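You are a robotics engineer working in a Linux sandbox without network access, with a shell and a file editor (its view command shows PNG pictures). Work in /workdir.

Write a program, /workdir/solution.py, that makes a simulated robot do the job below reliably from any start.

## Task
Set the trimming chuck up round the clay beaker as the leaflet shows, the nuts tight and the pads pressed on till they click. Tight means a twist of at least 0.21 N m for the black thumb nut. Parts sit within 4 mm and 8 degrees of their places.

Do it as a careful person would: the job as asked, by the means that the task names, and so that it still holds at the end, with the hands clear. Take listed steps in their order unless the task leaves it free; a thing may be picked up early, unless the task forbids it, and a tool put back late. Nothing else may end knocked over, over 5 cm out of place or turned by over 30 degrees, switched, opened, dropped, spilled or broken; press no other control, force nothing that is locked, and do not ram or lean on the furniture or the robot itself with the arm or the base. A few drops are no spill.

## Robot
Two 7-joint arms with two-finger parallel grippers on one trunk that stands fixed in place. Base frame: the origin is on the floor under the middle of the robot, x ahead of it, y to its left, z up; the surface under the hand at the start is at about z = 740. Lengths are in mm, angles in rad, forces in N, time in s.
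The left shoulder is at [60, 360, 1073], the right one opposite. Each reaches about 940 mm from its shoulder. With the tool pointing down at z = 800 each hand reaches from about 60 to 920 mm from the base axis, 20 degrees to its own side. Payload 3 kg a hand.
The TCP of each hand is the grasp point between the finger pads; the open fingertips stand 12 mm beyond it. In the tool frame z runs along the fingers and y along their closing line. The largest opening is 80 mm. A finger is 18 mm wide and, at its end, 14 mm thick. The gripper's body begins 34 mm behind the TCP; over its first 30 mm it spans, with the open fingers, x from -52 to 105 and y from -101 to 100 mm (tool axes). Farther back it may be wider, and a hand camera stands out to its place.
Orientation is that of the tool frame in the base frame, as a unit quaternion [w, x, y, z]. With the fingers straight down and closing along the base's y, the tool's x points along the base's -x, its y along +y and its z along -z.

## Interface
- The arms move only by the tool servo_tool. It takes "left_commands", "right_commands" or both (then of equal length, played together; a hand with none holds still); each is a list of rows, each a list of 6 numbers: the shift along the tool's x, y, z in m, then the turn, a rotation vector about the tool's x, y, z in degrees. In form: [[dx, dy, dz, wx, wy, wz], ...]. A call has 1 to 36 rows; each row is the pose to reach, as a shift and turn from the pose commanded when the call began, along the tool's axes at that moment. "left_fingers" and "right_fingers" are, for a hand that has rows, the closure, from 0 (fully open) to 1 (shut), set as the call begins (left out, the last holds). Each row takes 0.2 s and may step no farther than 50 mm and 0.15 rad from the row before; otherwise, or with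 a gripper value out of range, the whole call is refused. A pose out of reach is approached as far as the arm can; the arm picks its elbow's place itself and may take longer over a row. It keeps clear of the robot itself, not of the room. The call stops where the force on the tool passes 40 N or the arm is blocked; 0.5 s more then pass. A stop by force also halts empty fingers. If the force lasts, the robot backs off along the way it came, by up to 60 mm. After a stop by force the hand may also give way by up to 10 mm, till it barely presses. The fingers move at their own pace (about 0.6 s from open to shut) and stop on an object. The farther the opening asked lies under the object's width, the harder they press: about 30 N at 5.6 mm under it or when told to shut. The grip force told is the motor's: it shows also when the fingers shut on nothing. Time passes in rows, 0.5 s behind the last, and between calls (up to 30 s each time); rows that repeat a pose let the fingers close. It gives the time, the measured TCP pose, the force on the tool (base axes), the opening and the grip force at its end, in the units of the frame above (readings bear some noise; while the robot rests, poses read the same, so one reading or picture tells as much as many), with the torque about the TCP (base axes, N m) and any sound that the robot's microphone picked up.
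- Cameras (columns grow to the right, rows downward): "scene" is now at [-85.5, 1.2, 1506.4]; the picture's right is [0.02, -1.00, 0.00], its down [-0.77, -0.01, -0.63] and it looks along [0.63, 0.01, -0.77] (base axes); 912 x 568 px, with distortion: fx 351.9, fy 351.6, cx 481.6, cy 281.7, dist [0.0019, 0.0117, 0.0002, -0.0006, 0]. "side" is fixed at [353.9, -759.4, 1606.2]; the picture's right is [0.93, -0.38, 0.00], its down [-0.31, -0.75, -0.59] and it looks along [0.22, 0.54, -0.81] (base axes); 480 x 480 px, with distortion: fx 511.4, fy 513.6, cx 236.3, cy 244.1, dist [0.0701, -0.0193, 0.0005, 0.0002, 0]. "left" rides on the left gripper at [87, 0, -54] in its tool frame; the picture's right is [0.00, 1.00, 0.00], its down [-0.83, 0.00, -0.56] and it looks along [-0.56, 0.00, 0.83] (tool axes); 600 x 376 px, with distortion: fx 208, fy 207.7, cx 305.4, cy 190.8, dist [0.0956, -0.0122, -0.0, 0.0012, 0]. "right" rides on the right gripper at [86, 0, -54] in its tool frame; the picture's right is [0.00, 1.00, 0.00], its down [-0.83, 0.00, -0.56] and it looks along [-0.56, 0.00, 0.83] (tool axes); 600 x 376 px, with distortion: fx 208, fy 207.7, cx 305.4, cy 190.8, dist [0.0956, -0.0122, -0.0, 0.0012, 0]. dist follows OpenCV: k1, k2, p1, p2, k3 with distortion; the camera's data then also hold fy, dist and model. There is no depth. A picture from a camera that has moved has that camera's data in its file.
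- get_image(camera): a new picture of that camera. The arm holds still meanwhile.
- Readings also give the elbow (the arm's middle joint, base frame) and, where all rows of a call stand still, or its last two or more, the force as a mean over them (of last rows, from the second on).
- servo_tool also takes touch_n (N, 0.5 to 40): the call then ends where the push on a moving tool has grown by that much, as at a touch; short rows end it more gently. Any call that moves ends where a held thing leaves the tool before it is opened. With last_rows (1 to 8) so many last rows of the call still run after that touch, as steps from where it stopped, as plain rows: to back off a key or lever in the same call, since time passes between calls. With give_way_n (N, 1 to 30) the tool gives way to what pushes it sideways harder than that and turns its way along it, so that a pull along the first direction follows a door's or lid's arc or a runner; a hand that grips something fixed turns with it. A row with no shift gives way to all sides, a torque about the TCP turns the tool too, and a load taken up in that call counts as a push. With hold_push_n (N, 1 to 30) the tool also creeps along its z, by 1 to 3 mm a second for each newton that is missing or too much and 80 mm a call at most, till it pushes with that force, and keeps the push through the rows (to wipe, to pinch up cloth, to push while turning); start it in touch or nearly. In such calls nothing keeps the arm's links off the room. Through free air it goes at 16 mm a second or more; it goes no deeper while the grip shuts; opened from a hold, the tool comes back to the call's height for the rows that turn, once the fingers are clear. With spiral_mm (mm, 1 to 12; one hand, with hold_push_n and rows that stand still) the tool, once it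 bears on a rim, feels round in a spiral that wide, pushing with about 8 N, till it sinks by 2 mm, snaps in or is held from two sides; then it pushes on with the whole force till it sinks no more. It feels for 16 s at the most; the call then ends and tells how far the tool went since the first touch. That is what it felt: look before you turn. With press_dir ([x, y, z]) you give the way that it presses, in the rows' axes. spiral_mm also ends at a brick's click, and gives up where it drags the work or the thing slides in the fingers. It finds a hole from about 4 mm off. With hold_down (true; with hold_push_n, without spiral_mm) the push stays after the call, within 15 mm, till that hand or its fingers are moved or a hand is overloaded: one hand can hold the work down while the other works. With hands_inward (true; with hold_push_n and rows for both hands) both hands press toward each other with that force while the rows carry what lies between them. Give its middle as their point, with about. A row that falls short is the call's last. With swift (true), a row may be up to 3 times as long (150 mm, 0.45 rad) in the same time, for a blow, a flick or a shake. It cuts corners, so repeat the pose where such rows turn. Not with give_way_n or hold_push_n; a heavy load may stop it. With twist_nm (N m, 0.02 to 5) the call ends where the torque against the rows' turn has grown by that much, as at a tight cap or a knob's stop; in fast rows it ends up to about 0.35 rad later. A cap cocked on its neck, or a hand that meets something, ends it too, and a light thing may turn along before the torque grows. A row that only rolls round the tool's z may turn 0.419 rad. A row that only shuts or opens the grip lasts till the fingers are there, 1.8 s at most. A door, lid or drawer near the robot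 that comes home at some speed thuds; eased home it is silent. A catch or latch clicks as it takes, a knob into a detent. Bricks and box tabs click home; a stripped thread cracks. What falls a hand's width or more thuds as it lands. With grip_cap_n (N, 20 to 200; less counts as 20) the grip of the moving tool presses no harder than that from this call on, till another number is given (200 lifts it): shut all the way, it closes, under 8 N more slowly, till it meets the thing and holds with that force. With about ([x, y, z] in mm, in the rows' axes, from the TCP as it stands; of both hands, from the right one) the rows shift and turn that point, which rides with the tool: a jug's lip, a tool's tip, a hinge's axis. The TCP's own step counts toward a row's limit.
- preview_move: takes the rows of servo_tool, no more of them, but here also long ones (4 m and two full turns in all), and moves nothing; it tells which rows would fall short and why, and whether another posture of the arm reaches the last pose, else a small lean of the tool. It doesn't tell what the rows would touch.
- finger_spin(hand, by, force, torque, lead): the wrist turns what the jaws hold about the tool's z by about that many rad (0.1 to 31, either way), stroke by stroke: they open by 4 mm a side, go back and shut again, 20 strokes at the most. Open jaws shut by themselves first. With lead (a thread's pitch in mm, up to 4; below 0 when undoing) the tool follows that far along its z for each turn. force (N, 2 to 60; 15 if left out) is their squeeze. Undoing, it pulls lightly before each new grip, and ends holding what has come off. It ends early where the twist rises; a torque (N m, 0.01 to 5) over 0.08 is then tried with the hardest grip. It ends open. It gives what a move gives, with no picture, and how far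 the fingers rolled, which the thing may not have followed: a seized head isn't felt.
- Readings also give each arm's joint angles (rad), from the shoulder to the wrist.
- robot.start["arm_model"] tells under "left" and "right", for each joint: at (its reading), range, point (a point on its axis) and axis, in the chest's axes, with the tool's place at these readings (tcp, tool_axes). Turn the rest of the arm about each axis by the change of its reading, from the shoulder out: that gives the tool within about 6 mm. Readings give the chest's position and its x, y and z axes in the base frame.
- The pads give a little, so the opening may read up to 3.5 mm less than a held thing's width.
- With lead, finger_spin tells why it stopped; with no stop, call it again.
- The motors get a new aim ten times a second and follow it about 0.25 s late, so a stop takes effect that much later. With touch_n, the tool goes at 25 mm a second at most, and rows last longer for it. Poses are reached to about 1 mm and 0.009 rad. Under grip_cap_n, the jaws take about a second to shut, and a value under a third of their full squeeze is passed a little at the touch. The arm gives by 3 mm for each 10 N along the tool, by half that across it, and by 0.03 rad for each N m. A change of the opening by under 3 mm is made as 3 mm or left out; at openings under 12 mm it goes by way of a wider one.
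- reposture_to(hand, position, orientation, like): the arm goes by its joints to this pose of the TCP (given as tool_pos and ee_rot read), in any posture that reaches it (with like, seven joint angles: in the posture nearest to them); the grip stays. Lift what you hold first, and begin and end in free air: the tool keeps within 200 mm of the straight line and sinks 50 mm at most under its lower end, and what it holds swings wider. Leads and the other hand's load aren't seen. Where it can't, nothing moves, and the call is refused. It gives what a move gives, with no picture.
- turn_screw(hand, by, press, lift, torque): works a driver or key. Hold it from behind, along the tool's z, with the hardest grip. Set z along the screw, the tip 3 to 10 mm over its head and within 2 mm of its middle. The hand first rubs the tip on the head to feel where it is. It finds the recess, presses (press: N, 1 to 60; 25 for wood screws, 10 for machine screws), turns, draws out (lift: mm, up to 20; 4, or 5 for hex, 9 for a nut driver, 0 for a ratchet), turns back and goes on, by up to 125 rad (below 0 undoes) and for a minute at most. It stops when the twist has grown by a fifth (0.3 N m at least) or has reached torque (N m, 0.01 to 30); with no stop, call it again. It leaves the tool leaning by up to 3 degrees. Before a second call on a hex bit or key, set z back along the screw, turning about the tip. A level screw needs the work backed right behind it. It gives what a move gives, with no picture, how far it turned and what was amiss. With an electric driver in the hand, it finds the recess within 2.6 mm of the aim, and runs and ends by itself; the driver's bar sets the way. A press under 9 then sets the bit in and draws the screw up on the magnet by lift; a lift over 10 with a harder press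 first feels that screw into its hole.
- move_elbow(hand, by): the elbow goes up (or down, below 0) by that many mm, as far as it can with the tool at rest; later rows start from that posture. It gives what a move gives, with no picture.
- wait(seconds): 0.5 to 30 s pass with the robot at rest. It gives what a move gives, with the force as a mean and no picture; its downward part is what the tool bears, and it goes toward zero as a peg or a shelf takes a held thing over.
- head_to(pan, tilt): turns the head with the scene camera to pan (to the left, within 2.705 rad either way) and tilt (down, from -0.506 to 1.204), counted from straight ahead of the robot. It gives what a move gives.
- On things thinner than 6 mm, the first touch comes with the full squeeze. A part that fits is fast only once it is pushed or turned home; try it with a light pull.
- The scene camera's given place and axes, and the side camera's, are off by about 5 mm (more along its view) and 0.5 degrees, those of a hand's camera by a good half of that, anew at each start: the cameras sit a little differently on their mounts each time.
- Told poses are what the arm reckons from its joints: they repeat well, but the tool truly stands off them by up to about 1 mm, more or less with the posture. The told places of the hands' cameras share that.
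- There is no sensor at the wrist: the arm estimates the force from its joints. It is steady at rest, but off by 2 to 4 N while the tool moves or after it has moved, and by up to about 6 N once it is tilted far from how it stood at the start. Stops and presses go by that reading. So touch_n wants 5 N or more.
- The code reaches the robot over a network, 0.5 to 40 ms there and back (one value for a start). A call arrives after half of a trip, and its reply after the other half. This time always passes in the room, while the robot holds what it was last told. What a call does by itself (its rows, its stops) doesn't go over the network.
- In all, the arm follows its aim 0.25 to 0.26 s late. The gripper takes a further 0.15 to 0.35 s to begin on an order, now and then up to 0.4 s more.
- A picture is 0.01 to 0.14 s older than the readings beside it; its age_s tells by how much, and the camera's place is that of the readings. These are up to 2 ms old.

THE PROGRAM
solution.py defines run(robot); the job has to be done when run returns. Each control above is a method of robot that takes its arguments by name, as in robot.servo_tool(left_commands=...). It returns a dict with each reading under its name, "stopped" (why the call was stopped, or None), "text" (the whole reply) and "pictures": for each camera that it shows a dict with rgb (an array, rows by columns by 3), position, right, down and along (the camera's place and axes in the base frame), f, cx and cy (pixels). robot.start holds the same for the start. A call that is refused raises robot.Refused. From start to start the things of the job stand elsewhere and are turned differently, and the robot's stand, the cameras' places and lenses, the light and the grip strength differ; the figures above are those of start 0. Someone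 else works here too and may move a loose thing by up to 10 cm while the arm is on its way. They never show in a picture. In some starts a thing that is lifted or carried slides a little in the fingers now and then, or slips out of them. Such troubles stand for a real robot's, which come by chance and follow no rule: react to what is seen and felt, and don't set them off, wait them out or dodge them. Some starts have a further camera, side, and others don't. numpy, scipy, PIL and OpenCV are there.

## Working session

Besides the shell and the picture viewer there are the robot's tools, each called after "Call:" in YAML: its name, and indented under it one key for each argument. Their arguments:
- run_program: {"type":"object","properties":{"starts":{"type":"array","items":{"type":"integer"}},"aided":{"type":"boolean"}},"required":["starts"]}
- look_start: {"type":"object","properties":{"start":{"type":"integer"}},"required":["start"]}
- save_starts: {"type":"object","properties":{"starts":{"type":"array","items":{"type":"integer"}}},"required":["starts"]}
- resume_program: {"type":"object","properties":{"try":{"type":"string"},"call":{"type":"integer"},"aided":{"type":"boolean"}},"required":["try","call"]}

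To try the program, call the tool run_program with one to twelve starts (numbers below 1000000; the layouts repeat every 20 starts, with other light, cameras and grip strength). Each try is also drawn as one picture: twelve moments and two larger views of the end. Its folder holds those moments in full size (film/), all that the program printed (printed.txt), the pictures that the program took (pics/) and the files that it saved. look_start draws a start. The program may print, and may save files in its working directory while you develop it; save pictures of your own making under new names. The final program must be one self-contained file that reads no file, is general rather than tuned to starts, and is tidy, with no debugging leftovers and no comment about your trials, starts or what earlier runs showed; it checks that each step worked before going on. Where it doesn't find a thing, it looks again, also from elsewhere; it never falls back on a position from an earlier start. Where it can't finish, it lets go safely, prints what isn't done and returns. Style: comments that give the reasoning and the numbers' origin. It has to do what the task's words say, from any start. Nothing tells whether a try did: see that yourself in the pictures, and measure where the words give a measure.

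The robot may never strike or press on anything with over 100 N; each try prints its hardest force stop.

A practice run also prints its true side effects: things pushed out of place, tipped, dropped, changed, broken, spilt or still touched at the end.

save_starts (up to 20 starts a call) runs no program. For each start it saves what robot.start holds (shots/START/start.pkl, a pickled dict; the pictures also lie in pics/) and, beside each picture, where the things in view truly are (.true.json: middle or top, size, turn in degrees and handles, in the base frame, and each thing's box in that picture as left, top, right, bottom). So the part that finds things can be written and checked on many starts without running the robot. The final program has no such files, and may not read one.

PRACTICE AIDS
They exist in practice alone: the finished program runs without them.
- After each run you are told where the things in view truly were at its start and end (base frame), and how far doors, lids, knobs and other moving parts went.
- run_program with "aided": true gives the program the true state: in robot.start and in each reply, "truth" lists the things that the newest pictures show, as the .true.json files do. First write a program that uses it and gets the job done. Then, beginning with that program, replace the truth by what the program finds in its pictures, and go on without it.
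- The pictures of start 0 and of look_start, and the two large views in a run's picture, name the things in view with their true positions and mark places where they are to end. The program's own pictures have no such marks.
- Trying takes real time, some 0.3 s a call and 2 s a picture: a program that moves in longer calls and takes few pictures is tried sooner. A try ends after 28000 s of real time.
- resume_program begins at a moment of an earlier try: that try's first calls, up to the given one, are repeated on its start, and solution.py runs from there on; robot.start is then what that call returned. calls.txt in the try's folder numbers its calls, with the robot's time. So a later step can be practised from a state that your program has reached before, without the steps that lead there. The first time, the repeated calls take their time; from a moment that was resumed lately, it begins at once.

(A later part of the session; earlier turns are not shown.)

```bash
cd /workdir && wc -l src/*.py && cat src/80_job.py
```

```text
   269 src/10_geometry.py
   121 src/20_parts.py
   261 src/30_vision.py
   182 src/40_arm.py
   343 src/50_finding.py
   284 src/60_planning.py
   142 src/70_looking.py
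   425 src/80_job.py
  2027 total


# ----------------------------------------------------------------------------
# The job
# ----------------------------------------------------------------------------

class Place:
    """Where a part goes: its pose on a host, and how far over that its foot first meets something."""

    def __init__(self, kind, host, local, depth):
        self.kind, self.host, self.local, self.depth = kind, host, local, depth

    @property
    def frame(self):
        """The part comes straight down to the mouth, even where the host leans a little."""
        mouth = to_world(self.host.frame, self.local[:3, 3] + self.depth * Z)
        return pose(mouth - self.depth * Z, turn(Z, heading(self.host.frame[:3, 0])) @ self.local[:3, :3])

    def holds(self, part):
        """Every place guides its part, so one that is close by, upright and at the right height is in it."""
        off = (part.frame - self.frame)[:3, 3]
        return abs(off[2]) < 3 and np.linalg.norm(off) < 6 and angle(part.axis, Z) < 8

    def jammed_parts(self):
        """The ways in which the part may hang askew in the mouth."""
        tilts = [turn(turn(Z, yaw) @ Y, tilt) for tilt in (11, 22, 38, 55) for yaw in range(0, 360, 20)]
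        return [Body(self.kind.shape, self.frame @ pose(self.depth * Z, tilt) @ pose(-5 * Z), self.kind) for tilt in tilts]


THREAD_PITCH, THREAD_LENGTH = 1.25, 7.0  # a nut drops over the stud's tip, and is then screwed down this far
TWIST_PER_DEGREE = 1 / np.degrees(0.03)  # N m for each degree by which the wrist gives way
# How far the play in its seat lets a fitted part shift (mm) and turn (degrees), about the base axes.
PLAY = {JAW: ((1, 1, 0.2), (0.2, 0.2, 1.5)), POST: ((1.5, 1.5, 0.3), (2, 2, 0.1)), PAD: ((2, 2, 1), (2, 2, 0.1)),
        BEAKER: ((1.5, 1.5, 0.5), (1, 1, 0.1)), SPINNER: ((1.5, 1.5, 0.7), (1, 1, 0.1))}
SNUG = (0.7, 0.7, 1), (1.5, 1.5, 0.1)


def centred_hold(tool, part):
    """The part's pose in the tool frame once the pads have squared it to themselves and pushed it to the middle."""
    local = inverse(tool) @ part.frame
    across = local[:3, np.abs(local[1, :3]).argmax()] if part.kind is JAW else unit(Y - local[:3, 2] * local[1, 2])
    local = pose(rotation=swing(across * np.sign(across[1]), Y)) @ local
    return shifted(local, -local[1, 3] * Y)


class Job(Lookout):

    def set_up_chuck(self):
        """The leaflet's steps 2 to 10. Heights count from the plate: mat 12, jaw 18, washer 4, beaker 82 to its recess."""
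        self.get_bearings()
        self.persist(self.set_aside, self.may_topple)
        plate = self.bench.plate
        # The far station leaves the least choice of grips, so it gets the first choice of parts.
        stations = sorted(STATIONS, key=lambda station: -(plate.frame @ station)[0, 0])

        def on_pin(kind, height, depth=None):
            return Place(kind, plate, pose((SEAT + height) * Z), depth or PIN_HEIGHT - SEAT - height)

        def on_studs(kind, height, hole=0.0):
            return [Place(kind, plate, station @ pose((STUD_CIRCLE - hole, 0, SEAT + height)), STUD_HEIGHT - SEAT - height)
                    for station in stations]

        self.fit_part(on_pin(MAT, 0))
        self.fit_part(on_pin(CONE, 12))
        jaws = [self.fit_part(place) for place in on_studs(JAW, 0, JAW_STUD_HOLE)]
        for place in on_studs(WASHER, 18):
            self.fit_part(place)
        for place in on_studs(NUT, 22 + THREAD_LENGTH):
            self.persist(self.tighten, self.fit_part(place), place)
        holes = [Place(POST, jaw, pose(JAW_POST_HOLE * X), 18) for jaw in jaws]
        posts = [self.fit_part(hole) for hole in holes]
        for post, hole in zip(posts, holes):
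            self.fit_pad(post, hole)
        beaker = self.fit_part(on_pin(BEAKER, 12, depth=68))  # the pads' tops are the first that it could meet
        self.fit_part(Place(SPINNER, beaker, pose(82 * Z), 6))

    def persist(self, step, *arguments):
        """Repeats a step till it gives a result. After a mishap the hands are emptied and lost parts are sought."""
        troubled = False
        for _ in range(20):
            try:
                if troubled:
                    self.empty_hands()
                    self.take_stock()
                    troubled = False
                if result := step(*arguments):
                    return result
            except (Mishap, self.robot.Refused) as mishap:
                print(f'Trying again: {mishap}.')
                troubled = True
        raise Unfinished('a step has not come off in twenty moves')

    def may_topple(self, part):
        """Whether it is the beaker and stands over the board's edge, from where it could roll off the bench."""
        return part.kind is BEAKER and abs(part.axis[2]) > 0.7 and 0.1 < np.mean(self.bench.ground(part.skin) < BOARD_TOP) < 0.9

    def set_aside(self, condition):
        """Moves the loose parts that meet the condition to free spots on the board."""
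        for part in list(filter(condition, self.bench.loose)):
            if plan := next(plans_to_shift(self.bench, self.arms, part, UPRIGHT, shunned=[self.bench.plate]), None):
                self.take(plan)
                self.lay_down(plan)
        return True

    def fit_part(self, place):
        return self.persist(self.move_toward, place)

    def fit_pad(self, post, hole):
        """A post's ends look alike, but a pad catches on only one. So without a click, the post is turned over."""
        for _ in range(4):
            place = Place(PAD, post, pose(55 * Z), 15)
            pad = self.fit_part(place)
            for _ in range(2):
                self.persist(self.press_pad, pad)
            if self.heard_click():
                return
            print('The pad has not clicked, so its post is turned over.')
            self.bench.loosen(pad)
            self.persist(self.set_aside, place.holds)
            self.bench.loosen(post)
            post.frame, post.either_way = reversed_pose(post, X).frame, False
            post = self.fit_part(hole)
        raise Unfinished('a pad does not click')

    def move_toward(self, place):
        """One move with a part: to the place, which gives the fitted part, or one that makes that possible."""
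        bench, kind = self.bench, place.kind
        parts = [body for body in bench.loose if body.kind is kind]
        if not parts:
            self.take_stock()
            parts = [body for body in bench.loose if body.kind is kind]
        if not parts:
            raise Unfinished(f'no {kind.name} is to be found')
        for part in filter(place.holds, parts):
            bench.loose.remove(part)
            bench.fitted.append(part)
            return part
        # One that has fallen on the chuck would be in the way of the others.
        parts = [part for part in parts if bench.ground(part.middle) > PLATE_TOP] or parts
        plans = [plan for part in parts if (plan := plan_either_way(bench, self.arms, part, place.frame))]
        if plans:
            plan = min(plans, key=lambda plan: plan.cost)
            spin = inverse(place.frame) @ plan.frame
            self.take(plan)
            self.put(plan.arm, place, spin)
            return self.confirm(plan.arm, place)
        plan = next(plans_to_prepare(bench, self.arms, parts, place.frame), None)
        if plan is None:
            raise Unfinished(f'the {kind.name} can not be gripped where it lies')
        self.take(plan)
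        self.lay_down(plan)
        return None

    def take(self, plan):
        """Picks a part up, after a last look at whether it is still there."""
        arm, part, kind = plan.arm, plan.part, plan.part.kind
        back = unit(Z - plan.pick[:3, 1] * plan.pick[2, 1])  # upward between the pads
        above = (part.skin[:, 2].max() + 24 - plan.pick[2, 3]) * back

        def back_off():
            self.bench.failed_picks.append(plan.pick)
            arm.grip(plan.opening)
            arm.lift(above[2])
            self.inspect(part)

        try:
            view, others = self.look_from(arm, shifted(plan.pick, above), plan.opening), self.bench.things(part)
        except Mishap:
            back_off()
            raise
        seen = fit(part, [view], springs((1.5, 1.5, 0.3), (0.7, 0.7, 2)), others)
        expected = Body(part.shape, part.frame)
        if Search(self.bench, kind, [view], others, part.middle[2]).score(seen, [view]) < part.least_score:
            self.inspect(part)
            if part not in self.bench.loose or np.linalg.norm(part.middle - expected.middle) > 2.5:
                raise Mishap(f'the {kind.name} is not where it was')
            seen = part
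            self.travel(arm, shifted(plan.pick, above), plan.opening)
        pick, part.frame = seen.frame @ inverse(expected.frame) @ plan.pick, seen.frame
        if kind is POST:
            pick = shifted(pick, -1.5 * Z)  # one that lies is so low that the fingertips had better graze the ground

        arm.trim(shifted(pick, above - 6 * back))
        touched = arm.play(arm.path(arm.tool, pick, 5), touch_n=9)
        arrived = np.linalg.norm((arm.tool - pick)[:3, 3]) < 3
        if arrived:
            if not touched:
                arm.trim(pick)
            arm.grip(0, grip_cap_n=20 if kind is BEAKER else 200)  # the beaker is of unfired clay
        # The opening reads up to 3.5 mm under the width of what is held, and rubber gives 3 mm more.
        if not arrived or not -2 < width_of(part) - arm.opening < (7.5 if kind is PAD else 4.5):
            back_off()
            raise Mishap(f'the fingers did not get round the {kind.name}')
        self.bench.loose.remove(part)
        arm.load = Body(part.shape, centred_hold(arm.tool, part), kind)
        for either in self.arms:
            either.heard.clear()
        arm.lift(26)

    def look_at_chuck(self, arm, *more):
        """A picture in which the plate, and the fitted parts named, are measured anew."""
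        bench, view = self.bench, arm.look()
        screens = bench.things(bench.plate) + ([arm.held()] if arm.load else [])
        stiffness = springs((2, 2, 0.5), (0.1, 0.1, 1))
        plate = fit(bench.plate, [view], stiffness, screens)
        if agreement(plate, [view], screens) < 0.3:
            far = fit(bench.plate, [view], springs((10, 10, 0.5), (0.1, 0.1, 5)), screens, reaches=(14, 9, 6, 4, 3, 2, 1.3, 1))
            plate = max(plate, far, key=lambda body: agreement(body, [view], screens))
        bench.move_plate(plate.frame)
        for body in more:
            if body in bench.fitted:
                others = [other for other in screens + [bench.plate] if other is not body]
                body.frame = fit(body, [view], springs(*PLAY.get(body.kind, SNUG)), others).frame
        return view

    def measure_hold(self, arm, view, missed):
        """The part may have slid down or swung between the pads, but it can't have moved across them."""
        held, across = arm.held(), view.tool[:3, 1]
        # A post's polished tip hardly shows, so a swing is believed only once it has missed its hole.
        swings = range(-18, 19, 6) if missed or held.kind is not POST else (0,)
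        if held.kind is PAD:  # the rubber gives in the grip
            held.shape = Shape(Squashed(*PAD.shape.solids, arm.load.frame[1, :3], min(arm.opening / PAD.width, 1)))
        down = unit(across * across[2] - Z)
        stiffness = springs((0.8, 0.5, 1.2), (0.5, 2, 0.5), np.column_stack([np.cross(across, down), across, down]))
        best = fit(held, [view], stiffness)
        starts = [Body(held.shape, moved(held.frame, np.r_[slide * down, swung * across], view.tool[:3, 3]), held.kind)
                  for slide in np.arange(0, 13, 2) for swung in swings]
        starts.sort(key=lambda body: -agreement(body, [view], coarse=True, slack=1.5))
        rival = max((fit(body, [view], stiffness, reaches=(2, 1.3, 1)) for body in starts[:6]),
                    key=lambda body: agreement(body, [view]))
        if agreement(rival, [view]) > agreement(best, [view]) + 0.07:
            best = rival
        holds = arm.load.frame, inverse(view.tool) @ best.frame
        if np.linalg.norm((best.frame - held.frame)[:3, 3]) > 1:
            # An edge behind the part may pass for its own, so such a change must show against another background too.
            arm.lift(10)
            arm.play([arm.tool])
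            view = arm.look()
            before, after = (agreement(Body(held.shape, view.tool @ hold), [view]) for hold in holds)
            if after < before + 0.05:
                return
        arm.load.frame = holds[1]

    def put(self, arm, place, spin=np.eye(4)):
        """Brings the held part down to the place and lets it go."""
        def goal(height):
            return shifted(place.frame @ spin @ inverse(arm.load.frame), height * Z)

        over = goal(place.depth + 16)
        try:
            self.travel(arm, over)
            self.lower(arm, place, goal)
        except Slipped:
            if np.linalg.norm((arm.tool - over)[:2, 3]) > 8:  # else it may well have dropped home
                raise
        arm.load = None
        arm.grip(place.kind.width + RELEASE)
        arm.lift(30)

    def lower(self, arm, place, goal):
        """Aims by the hand's camera and feels the part home. `goal` gives the tool's pose for a height over the place."""
        def left():
            return arm.tool[2, 3] - goal(0)[2, 3]

        # The fingertips may land first; from up to 7 mm the part then drops home by itself.
        home = min(7.5, max(place.depth / 2, 3))
        for missed in range(5):
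            for _ in range(3):
                arm.play([arm.tool])
                self.measure_hold(arm, self.look_at_chuck(arm, place.host), missed)
                if np.linalg.norm(strain_of(arm.tool, goal(place.depth + 4), np.zeros(3))) < 2.5:
                    break
                arm.move(goal(place.depth + 4), row_shift=6, touch_n=12)
            arm.trim(goal(place.depth + 3))
            before = np.inf
            while before - 2 > left() > 1:  # a press varies in pace and drifts aside, so it is renewed while it makes way
                before = left()
                arm.press(goal(before), 7, before / 10 + 1.5)
            if left() > home and place.depth:
                arm.press(arm.tool, 8, 7, spiral_mm=3)
            if left() < home:
                return
            arm.lift(max(place.depth + 8 - left(), 5))
        raise Mishap(f'the {place.kind.name} does not go home')

    def confirm(self, arm, place):
        """Looks whether the part that has just left the fingers sits in its place, and gives it if so."""
        kind = place.kind
        arm.play([arm.tool] * 2, min(kind.width + 25, FULL_OPENING))
        view, others = self.look_at_chuck(arm), self.bench.things()
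        stiffness = springs(*PLAY.get(kind, SNUG))
        bodies = [fit(Body(kind.shape, shifted(place.frame, height * Z), kind), [view], stiffness, others)
                  for height in np.arange(0, place.depth + 4, 3.5)]
        scores = [agreement(body, [view], others) - 0.08 * (index > 0) for index, body in enumerate(bodies)]
        part = bodies[np.argmax(scores)]
        if max(scores) < 0.42 or not place.holds(part):  # a part gives 0.45 or more, a vacant place about 0.2
            self.bench.loose.append(bodies[0])
            self.inspect(*bodies, *place.jammed_parts())
            raise Mishap(f'the {kind.name} is not plainly in its place')
        self.bench.fitted.append(part)
        return part

    def lay_down(self, plan):
        kind = plan.part.kind
        self.put(plan.arm, Place(kind, Body(None, np.eye(4)), plan.frame, 0))
        part = self.bench.rested(kind, to_world(plan.frame, kind.shape.middle), plan.frame[:3, :3])
        part.either_way, part.least_score = plan.part.either_way, JUST_LEFT
        self.bench.loose.append(part)
        self.inspect(part)

    def empty_hands(self):
        for arm in self.arms:
            if arm.tool[2, 3] < self.OVER_ALL:
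                arm.lift(20)
            if arm.load:
                part = arm.held()
                spots = free_spots(self.bench, part, ())
                rotations = [UPRIGHT] * (part.kind is not POST) + [on_side(part), part.frame[:3, :3]]
                plan = next((plan for rotation in rotations
                             for plan in plans_to_lay_down(self.bench, arm, part, arm.tool, arm.opening, rotation, spots)), None)
                if plan is None:
                    raise Unfinished(f'there is no room to put the {part.kind.name} down')
                self.lay_down(plan)

    def tighten(self, nut, place):
        """Screws the nut down stroke by stroke, till the wrist's give shows that it is tight."""
        def foot():
            return shifted(place.frame, -THREAD_LENGTH * Z)[:3, 3]

        strokes = plan_strokes(self.bench, self.arms, nut, foot())
        if strokes is None:
            raise Unfinished('no hand can turn the thumb nut')
        arm, pitch, first, last = strokes
        opened = NUT.width + 10

        def grip_at(yaw, sunk=0.0):
            return nut_grip(foot() - sunk * Z, yaw, pitch)

        def yaw_now():
            return first + (heading(arm.tool[:3, 1]) - 90 - first + 260) % 360 - 260

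        def let_go():
            """Opens, goes back to the stroke's beginning, and gives the twist that the wrist sprang back from."""
            loaded = yaw_now()
            arm.grip(opened)
            sprung = loaded - yaw_now()
            arm.play([grip_at(yaw) for yaw in np.linspace(yaw_now(), first, int(abs(first - yaw_now()) / 8) + 2)[1:]])
            return sprung * TWIST_PER_DEGREE

        def take_hold():
            arm.trim(grip_at(first))
            arm.grip(0, grip_cap_n=200)
            if not -4.5 < arm.opening - NUT.width < 2:
                arm.grip(opened)
                raise Mishap('the fingers missed the thumb nut')

        self.travel(arm, grip_at(first, -30), opened)
        arm.play([arm.tool])
        self.look_at_chuck(arm)
        arm.move(grip_at(first), row_shift=5, touch_n=9)
        turned, whole = 0, 360 * THREAD_LENGTH / THREAD_PITCH
        while turned < 2 * whole:
            take_hold()
            yaws = np.arange(first - 8, last - 1, -8)
            # Half a millimetre of push helps the thread to catch.
            stopped = arm.play([grip_at(yaw, 0.5 + THREAD_PITCH * (first - yaw) / 360) for yaw in yaws], twist_nm=0.3)
            turned += first - yaw_now()
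            let_go()
            if stopped or turned > 1.1 * whole:
                take_hold()
                lags = [0.0]
                while lags[-1] - min(lags) < 0.65 and yaw_now() > max(last, first - 60):
                    before = yaw_now()
                    arm.play([pose(arm.tool[:3, 3], turn(Z, -3) @ arm.tool[:3, :3])] * 2)
                    lags.append(lags[-1] + 3 - (before - yaw_now()))
                turned += first - yaw_now()
                if let_go() > 0.28:
                    break
        else:
            arm.lift(30)
            raise Mishap('the thumb nut does not get tight')
        arm.lift(30)
        arm.play([arm.tool] * 2, 60)
        view, others = self.look_at_chuck(arm), self.bench.things(nut)
        bodies = [fit(Body(NUT.shape, pose(foot() + height * Z), NUT), [view], springs(*SNUG), others) for height in (0, 3, 6)]
        nut.frame = max(bodies, key=lambda body: agreement(body, [view], others)).frame
        if nut.frame[2, 3] > foot()[2] + 2.5:
            raise Mishap('the thumb nut is stiff before it is down')
        return True

    def heard_click(self):
        """Whether anything has clicked since a part was last picked up."""
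        return any('snap' in sound or 'click' in sound for arm in self.arms for sound in arm.heard)

    def press_pad(self, pad):
        """Presses the pad down with shut fingertips, harder and harder till it clicks. That may take 25 N."""
        if not self.heard_click():
            arm, tool = plan_push(self.bench, self.arms, pad.top)
            self.travel(arm, shifted(tool, 20 * Z), 0)
            arm.move(shifted(tool, 4 * Z), row_shift=6)
            arm.trim(shifted(tool, 2 * Z))
            for force in (14, 20, 25, 30, 30):
                if not self.heard_click():
                    arm.press(arm.tool, force, 3)
            arm.lift(25)
        return True

    def finish(self):
        self.empty_hands()
        for arm in self.arms:
            self.park(arm)


def run(robot):
    job = Job(robot)
    try:
        job.set_up_chuck()
        print('The chuck is set up.')
    except (Unfinished, Mishap, robot.Refused) as reason:
        fitted = collections.Counter(body.kind.name for body in job.bench.fitted) if job.bench else {}
        print(f'Not finished: {reason}. Fitted so far: {dict(fitted)}.')
    try:
        job.finish()
    except (Unfinished, Mishap, robot.Refused) as reason:
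        print(f'The hands could not be cleared: {reason}.')
```

```bash
cd /workdir; ls; ls runs | tail -30
```

```text
ba.py
build.py
col.py
collect.py
crops.py
data
dbg.py
dev.py
exp1.py
exp2.py
exp3.py
fit0.py
flip.py
keep
lib0.py
log.txt
meas.py
mont.py
pics
py
rep.py
runs
shim.py
shots
shp.py
slip.py
solution.py
src
start0
t_cache.py
t_find.py
t_plan.py
t_plate.py
tmp
vw.py
026_start101
026_start102
026_start104
026_start105
026_start106
026_start109
026_start110
026_start111
026_start115
026_start116
027_start100
027_start107
027_start112
027_start113
027_start114
027_start117
027_start118
027_start119
028_start120
028_start121
028_start122
028_start123
028_start124
028_start125
028_start127
028_start129
028_start131
028_start132
028_start136
028_start138
```

```bash
cd /workdir && cat src/40_arm.py src/70_looking.py
```

```text
# ----------------------------------------------------------------------------
# The arms
# ----------------------------------------------------------------------------

DOWN = np.diag([-1.0, 1.0, -1.0])
FULL_OPENING = 80.0
HIGH = 1050.0  # over the leaflet, the tallest thing on the bench
GENTLE = 12.0  # mm a row among the parts: a knock at that pace stays far under 100 N


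class Mishap(Exception):
    """A step did not work out; the job takes stock and tries again."""


class Slipped(Mishap):
    """The held part has left the fingers."""


class Stuck(Mishap):
    """The arm has run into the limits of its joints."""


def attitude(yaw, pitch=0.0):
    """Fingers down. At yaw 0 the camera is on the robot's side; pitch raises it, about the closing line."""
    return turn(Z, yaw) @ DOWN @ turn(Y, pitch)


class Arm:
    ROW_SHIFT, ROW_TURN = 40.0, 8.0  # a little under what servo_tool takes in a row

    def __init__(self, robot, side):
        self.robot, self.side, self.sign = robot, side, 1 if side == 'left' else -1
        model = {key: np.array(value, float) for key, value in robot.start['arm_model'][side].items()}
        self.model, self.model_tool = model, pose(model['tcp'], Rotation.from_matrix(model['tool_axes'].T).as_matrix())
        self.chest = pose(robot.start['chest position'], np.transpose(robot.start['chest axes']))
        self.shoulder = to_world(self.chest, model['point'][0])
        self.note(robot.start)
        self.told_mount = self.mount = inverse(self.tool) @ told_camera(robot.start['pictures'][side])
        self.white, self.heard = np.ones(3), []
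        self.load = None  # the part in the fingers, with its pose in the tool frame

    def note(self, reply):
        w, x, y, z = reply[self.side + '_ee_rot']
        self.tool = pose(reply[self.side + '_tool_pos'], Rotation.from_quat([x, y, z, w]).as_matrix())
        self.elbow, self.opening = np.array(reply[self.side + '_elbow']), reply[self.side + '_opening']
        self.joints = np.array(reply[self.side + '_joint angles'])

    def look(self):
        picture = self.robot.get_image(camera=self.side)['pictures'][self.side]
        # The camera's told place is steadier than the tool's, so the tool's is taken from it.
        self.tool = told_camera(picture) @ inverse(self.told_mount)
        return View(picture, self.tool, self.mount, self.opening, self.white)

    def held(self):
        return Body(self.load.shape, self.tool @ self.load.frame, self.load.kind)

    def skin(self, opening):
        """Points all over the hand and what it holds, in the tool frame."""
        load = [self.load.skin[::2]] if self.load else []
        return np.vstack([HAND_SKIN, finger_skin(round(opening)), *load])

    def chain(self, joints):
        """The tool's pose, and a point and the axis of each joint, at these joint angles."""
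        turns = Rotation.from_rotvec(self.model['axis'] * (joints - self.model['at'])[:, None]).as_matrix()
        frame, points, axes = self.chest, [], []
        for point, axis, rotation in zip(self.model['point'], self.model['axis'], turns):
            points.append(to_world(frame, point))
            axes.append(frame[:3, :3] @ axis)
            frame = frame @ pose(point - rotation @ point, rotation)
        return frame @ self.model_tool, np.array(points), np.array(axes)

    def easy_yaw(self, place):
        """The tool's yaw over this place with the wrist in the middle of its range."""
        return heading(place - self.shoulder) - 45 * self.sign

    def bearing(self, frame):
        """A tool pose's yaw, counted round the middle of the wrist's range, and its lean as a turn vector."""
        lean, middle = swing(-Z, frame[:3, 2]), self.easy_yaw(frame[:3, 3])
        return middle + (heading(-lean.T @ frame[:3, 0]) - middle + 180) % 360 - 180, turn_vector(lean)

    def posture(self, frame):
        """Joint angles for this tool pose with the elbow straight up, or None if it is out of easy reach."""
        azimuth = heading(frame[:3, 3] - self.shoulder)
        first, last = -self.sign * np.radians([azimuth, azimuth - self.bearing(frame)[0]])  # the arms are mirror images
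        joints = np.array([first, 0.5, 0, 1.8, 0, 0.9, last])
        cost = np.diag([100, 100, 4000, 100, 300, 100, 100])  # the joints that swing the elbow aside come last
        for _ in range(40):
            tool, points, axes = self.chain(joints)
            error = np.r_[frame[:3, 3] - tool[:3, 3], 200 * np.radians(turn_vector(frame[:3, :3] @ tool[:3, :3].T))]
            if np.linalg.norm(error) < 0.5:
                # The arm feels forces poorly near a straight elbow (0.47 rad), and a straight wrist (0) may flip over.
                clear = np.minimum(joints - self.model['range'][:, 0], self.model['range'][:, 1] - joints)
                return joints if clear.min() > 0.15 and joints[3] > 0.85 and joints[5] > 0.18 else None
            slopes = np.hstack([np.cross(axes, tool[:3, 3] - points), 200 * axes])
            step = np.linalg.solve(slopes @ slopes.T + cost, slopes @ error)
            joints += step / max(1, np.abs(step).max() / 0.5)
        return None

    def path(self, start, goal, row_shift=ROW_SHIFT):
        """Tool poses from start to goal that turn the way the wrist allows and keep away from the shoulder."""
        (yaw, lean), (end_yaw, end_lean) = self.bearing(start), self.bearing(goal)
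        way = goal[:3, 3] - start[:3, 3]
        count = int(max(np.linalg.norm(way) / row_shift,
                        (abs(end_yaw - yaw) + np.linalg.norm(end_lean - lean)) / self.ROW_TURN)) + 1
        nearest = min(400, *(np.linalg.norm((frame[:3, 3] - self.shoulder)[:2]) for frame in (start, goal)))
        poses = []
        for t in np.arange(1, count + 1) / count:
            out = start[:3, 3] + t * way - self.shoulder
            out[:2] *= max(1, nearest / np.linalg.norm(out[:2]))
            poses.append(pose(self.shoulder + out, turn(lean + t * (end_lean - lean)) @ attitude(yaw + t * (end_yaw - yaw))))
        longest = np.linalg.norm(np.diff([frame[:3, 3] for frame in [start, *poses]], axis=0), axis=1).max()
        return poses if longest < 1.1 * self.ROW_SHIFT else self.path(start, goal, 0.8 * row_shift)

    def play(self, poses, opening=None, **options):
        """One call of servo_tool through these poses. Gives why it was stopped, or None."""
        rows = [inverse(self.tool) @ frame for frame in poses]
        options[self.side + '_commands'] = [[*map(float, row[:3, 3] / 1000), *map(float, turn_vector(row[:3, :3]))]
                                            for row in rows]
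        if opening is not None:
            options[self.side + '_fingers'] = float(np.clip(1 - opening / FULL_OPENING, 0, 1))
        reply = self.robot.servo_tool(**options)
        self.note(reply)
        self.heard += [line for line in reply['text'].splitlines() if line.startswith('heard')]
        if self.load and 'left the tool' in (reply['stopped'] or ''):
            self.note(self.robot.wait(seconds=1.5))  # if so, the fingers shut meanwhile
        if self.load and self.opening < self.load.kind.width / 2:
            name, self.load = self.load.kind.name, None
            raise Slipped(f'the {name} slipped out of the fingers')
        return reply['stopped']

    def move(self, goal, opening=None, row_shift=ROW_SHIFT, **options):
        for _ in range(6):
            poses = self.path(self.tool, goal, row_shift)
            # A call's whole turn stays well under half a turn, where turn vectors flip.
            count = 36 if np.linalg.norm(turn_vector(goal[:3, :3] @ self.tool[:3, :3].T)) < 20 else 18
            if stopped := self.play(poses[:count], opening, **options):
                raise Mishap(stopped)
            miss = strain_of(self.tool, goal, np.zeros(3))
            if np.linalg.norm(miss[:3]) < 5 and np.linalg.norm(miss[3:]) < 3:
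                return
        raise Stuck('the arm did not get there')

    def trim(self, goal):
        """Long moves end up to a millimetre off. A short one from there is good to 0.3 mm."""
        self.play(self.path(self.tool, goal) + [goal])

    def grip(self, opening, **options):
        self.play([self.tool], opening, **options)

    def press(self, start, force, seconds, **options):
        """Feels its way down from a pose close by, at 16 mm a second through free air, till it pushes with that force."""
        self.play([start] * min(36, int(5 * seconds)), hold_push_n=force,
                  press_dir=[*map(float, -self.tool[2, :3])], **options)

    def lift(self, height):
        """Straight up, gently. Rows count from the commanded pose, which after a push lies under the tool."""
        end = self.tool[2, 3] + height
        for _ in range(3):
            if end - self.tool[2, 3] > 4:
                if stopped := self.play(self.path(self.tool, shifted(self.tool, (end - self.tool[2, 3]) * Z), 6)):
                    raise Mishap(stopped)

    def raise_elbow(self):
        """The elbow wanders in long moves, while the plans count on it being up."""
        joints = self.posture(self.tool)
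        if joints is not None and self.chain(joints)[1][3, 2] - self.elbow[2] > 15:
            self.note(self.robot.move_elbow(hand=self.side, by=200))

    def unwind(self, goal):
        """Goes by the joints to the usual posture over the goal. The tool may sink 50 mm on that way, so it starts high."""
        here, raised = self.tool @ inverse(self.chain(self.joints)[0]), []
        for lift in np.arange(0, 0.6, 0.03):  # by the shoulder alone, which a wrist at its limits can't hinder
            raised.append(here @ self.chain(self.joints - lift * np.eye(7)[1])[0])
            if raised[-1][2, 3] > HIGH:
                break
        self.play(raised)
        goal = pose((*goal[:2, 3], max(goal[2, 3], HIGH)), attitude(self.bearing(goal)[0]))
        x, y, z, w = Rotation.from_matrix(goal[:3, :3]).as_quat()
        like = {} if (joints := self.posture(goal)) is None else {'like': joints.tolist()}
        self.note(self.robot.reposture_to(hand=self.side, position=goal[:3, 3].tolist(), orientation=[w, x, y, z], **like))


# ----------------------------------------------------------------------------
# Getting about and keeping track of things
# ----------------------------------------------------------------------------

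class Unfinished(Exception):
    """The job can't be carried on."""


class Lookout:
    SEARCH_ORDER = JAW, PAD, SPINNER, MAT, CONE, BEAKER, NUT, POST, WASHER  # the plainest colours first
    OVER_ALL = PLATE_TOP + POST.shape.high[2] + 8  # above whatever may stand on the bench unseen

    def __init__(self, robot):
        self.robot, self.arms, self.bench = robot, [Arm(robot, side) for side in ('left', 'right')], None

    def park(self, arm):
        """Beside the work and over the leaflet's height, out of the way of the other arm and the head's camera."""
        place = np.array([380, 580 * arm.sign, HIGH])
        if np.linalg.norm(arm.tool[:3, 3] - place) > 20:
            self.fly(arm, pose(place, DOWN))

    def travel(self, arm, goal, opening=None):
        for other in self.arms:
            if other is not arm:
                self.park(other)
        self.fly(arm, goal, opening)

    def fly(self, arm, goal, opening=None):
        """Straight up, across and straight down; across as low as leaves 18 mm of room and an easy posture all the way."""
        skin, obstacles = arm.skin(max(arm.opening, opening or 0)), self.bench.obstacles() if self.bench else []
        floor, row_shift = (self.OVER_ALL, arm.ROW_SHIFT) if np.linalg.norm((goal - arm.tool)[:2, 3]) > 70 else (0, GENTLE)

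        def clear(tool):
            points = to_world(tool, skin)
            return points[:, 2].min() > floor and clearance(points, obstacles, 19) > 18

        for height in np.arange(min(arm.tool[2, 3], goal[2, 3], 1000), HIGH, 10):
            start, end = (shifted(tool, max(height - tool[2, 3], 0) * Z) for tool in (arm.tool, goal))
            way = [start, *arm.path(start, end, 20)]
            if clear(end) and all(map(clear, way)) and all(arm.posture(tool) is not None for tool in way[::3]):
                break
        try:
            if start[2, 3] > arm.tool[2, 3] + 1:
                arm.move(start, row_shift=25)
            arm.move(end, opening, row_shift)
            arm.raise_elbow()
            flipped = arm.joints[5] < 0
        except Stuck:
            flipped = True
        if flipped:
            arm.unwind(end)
            arm.move(end, opening, GENTLE)
        if end[2, 3] > goal[2, 3] + 1:
            arm.move(goal, row_shift=GENTLE)

    def look_from(self, arm, tool, opening=FULL_OPENING):
        self.travel(arm, tool, opening)
        arm.play([arm.tool] * 2)  # a picture is a little older than its pose, so the arm comes to rest first
        return arm.look()

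    def get_bearings(self):
        """Finds the plate and what stands round the board, and learns how each hand's camera sits."""
        for arm in self.arms:
            self.park(arm)
        for pan, tilt in ((0, 0.885), (0.25, 0.8), (-0.25, 0.97)):
            self.robot.head_to(pan=pan, tilt=tilt)
            scene = View(self.robot.get_image(camera='scene')['pictures']['scene'])
            score, rough = find_plate([scene], (400, -250), (850, 250))
            if score > 0.5:
                break
        else:
            raise Unfinished('the chuck plate is not to be seen')
        scene.white, self.bench = white_of(scene, rough), Bench(rough)
        self.bench.note_bystanders(scene)
        for arm in self.arms:
            plate = self.calibrate(arm)
        scene.frame, self.bench = shifted(scene.frame, plate.middle - rough.middle), Bench(plate)
        self.bench.note_bystanders(scene)
        self.bench.loose += self.bench.stowed(POST) + self.bench.stowed(WASHER)
        self.take_stock(unchecked=list(self.bench.loose))

    def calibrate(self, arm):
        middle = self.bench.plate.frame[:2, 3]
        for height, more in ((890, 0), (910, 25), (890, -25)):
            views = [self.look_from(arm, pose((*middle + (x, y * arm.sign), height), attitude(yaw * arm.sign + more)), opening)
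                     for x, y, yaw, opening in ((0, 20, 0, 80), (-10, -10, -70, 40), (-10, 0, 40, 8))]
            _, plate = find_plate(views, middle - 40, middle + 40)
            if plate:
                mount, plate = calibrate(views, arm.told_mount, plate)
                if agreement(plate, views) > 0.35:
                    arm.mount, arm.white = mount, white_of(views[0], plate)
                    return plate
        raise Unfinished(f'the {arm.side} camera does not show the chuck plate clearly')

    def survey(self, shift):
        """Views of the whole bench, nearly straight down from 290 mm."""
        views = []
        for arm in sorted(self.arms, key=lambda arm: arm.tool[2, 3]):
            for x, y in ((-140, 120), (-10, 300), (-140, 380)):
                eye = to_world(self.bench.board, np.add((x, y * arm.sign, 1030 - BOARD_TOP), shift))
                tool = pose(eye, attitude(0, 20)) @ pose(-arm.mount[:3, 3])
                if arm.posture(tool) is not None:
                    views.append(self.look_from(arm, tool))
        return views

    def take_stock(self, unchecked=()):
        """Searches for the parts whose places aren't known, from other viewpoints each time, and looks at each closely."""
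        bench, unchecked, ruled_out = self.bench, list(unchecked), collections.defaultdict(list)
        rounds = ((0, 0, 0), 0, 0.43), ((70, -70, 0), 0, 0.43), ((30, 80, 20), 110, 0.36), ((110, -30, 0), 140, 0.3)
        for shift, wider, enough in rounds:
            low, high = bench.board[:2, 3] + (-225, -520 - wider), bench.board[:2, 3] + (200 + wider, 560 + wider)
            wanted = [kind for kind in self.SEARCH_ORDER for _ in range(bench.missing(kind))]
            if not wanted:
                return
            views = self.survey(shift)
            for kind in wanted:
                score, part = likeliest_part(bench, kind, views, low, high, ruled_out[kind])
                if score > 0.25:
                    bench.loose.append(part)
                    unchecked.append(part)
            while unchecked:
                busy = min(self.arms, key=lambda arm: arm.tool[2, 3])
                part = min(unchecked, key=lambda body: np.linalg.norm(body.middle - busy.tool[:3, 3]))
                unchecked.remove(part)
                part.least_score = enough
                if self.inspect(part) < 0.28:
                    ruled_out[part.kind].append(part.middle)

    def inspect(self, part, *other_guesses):
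        """Measures a loose part in two close views, and forgets it if they don't bear it out. Gives its score."""
        views = [self.look_from(arm, tool) for arm, tool in plan_looks(self.bench, self.arms, part)]
        search = Search(self.bench, part.kind, views, self.bench.things(part), part.middle[2])
        score, seen = search.part_at(part.middle, also=[part, *other_guesses])
        if part.kind.reversible and seen.axis @ (Z if part.either_way else part.axis) < 0:
            seen = reversed_pose(seen, X)
        if score > part.least_score:
            part.frame, part.least_score = search.measured(seen).frame, min(part.least_score, 0.75 * score)
        else:
            self.bench.loose.remove(part)
        return score
```

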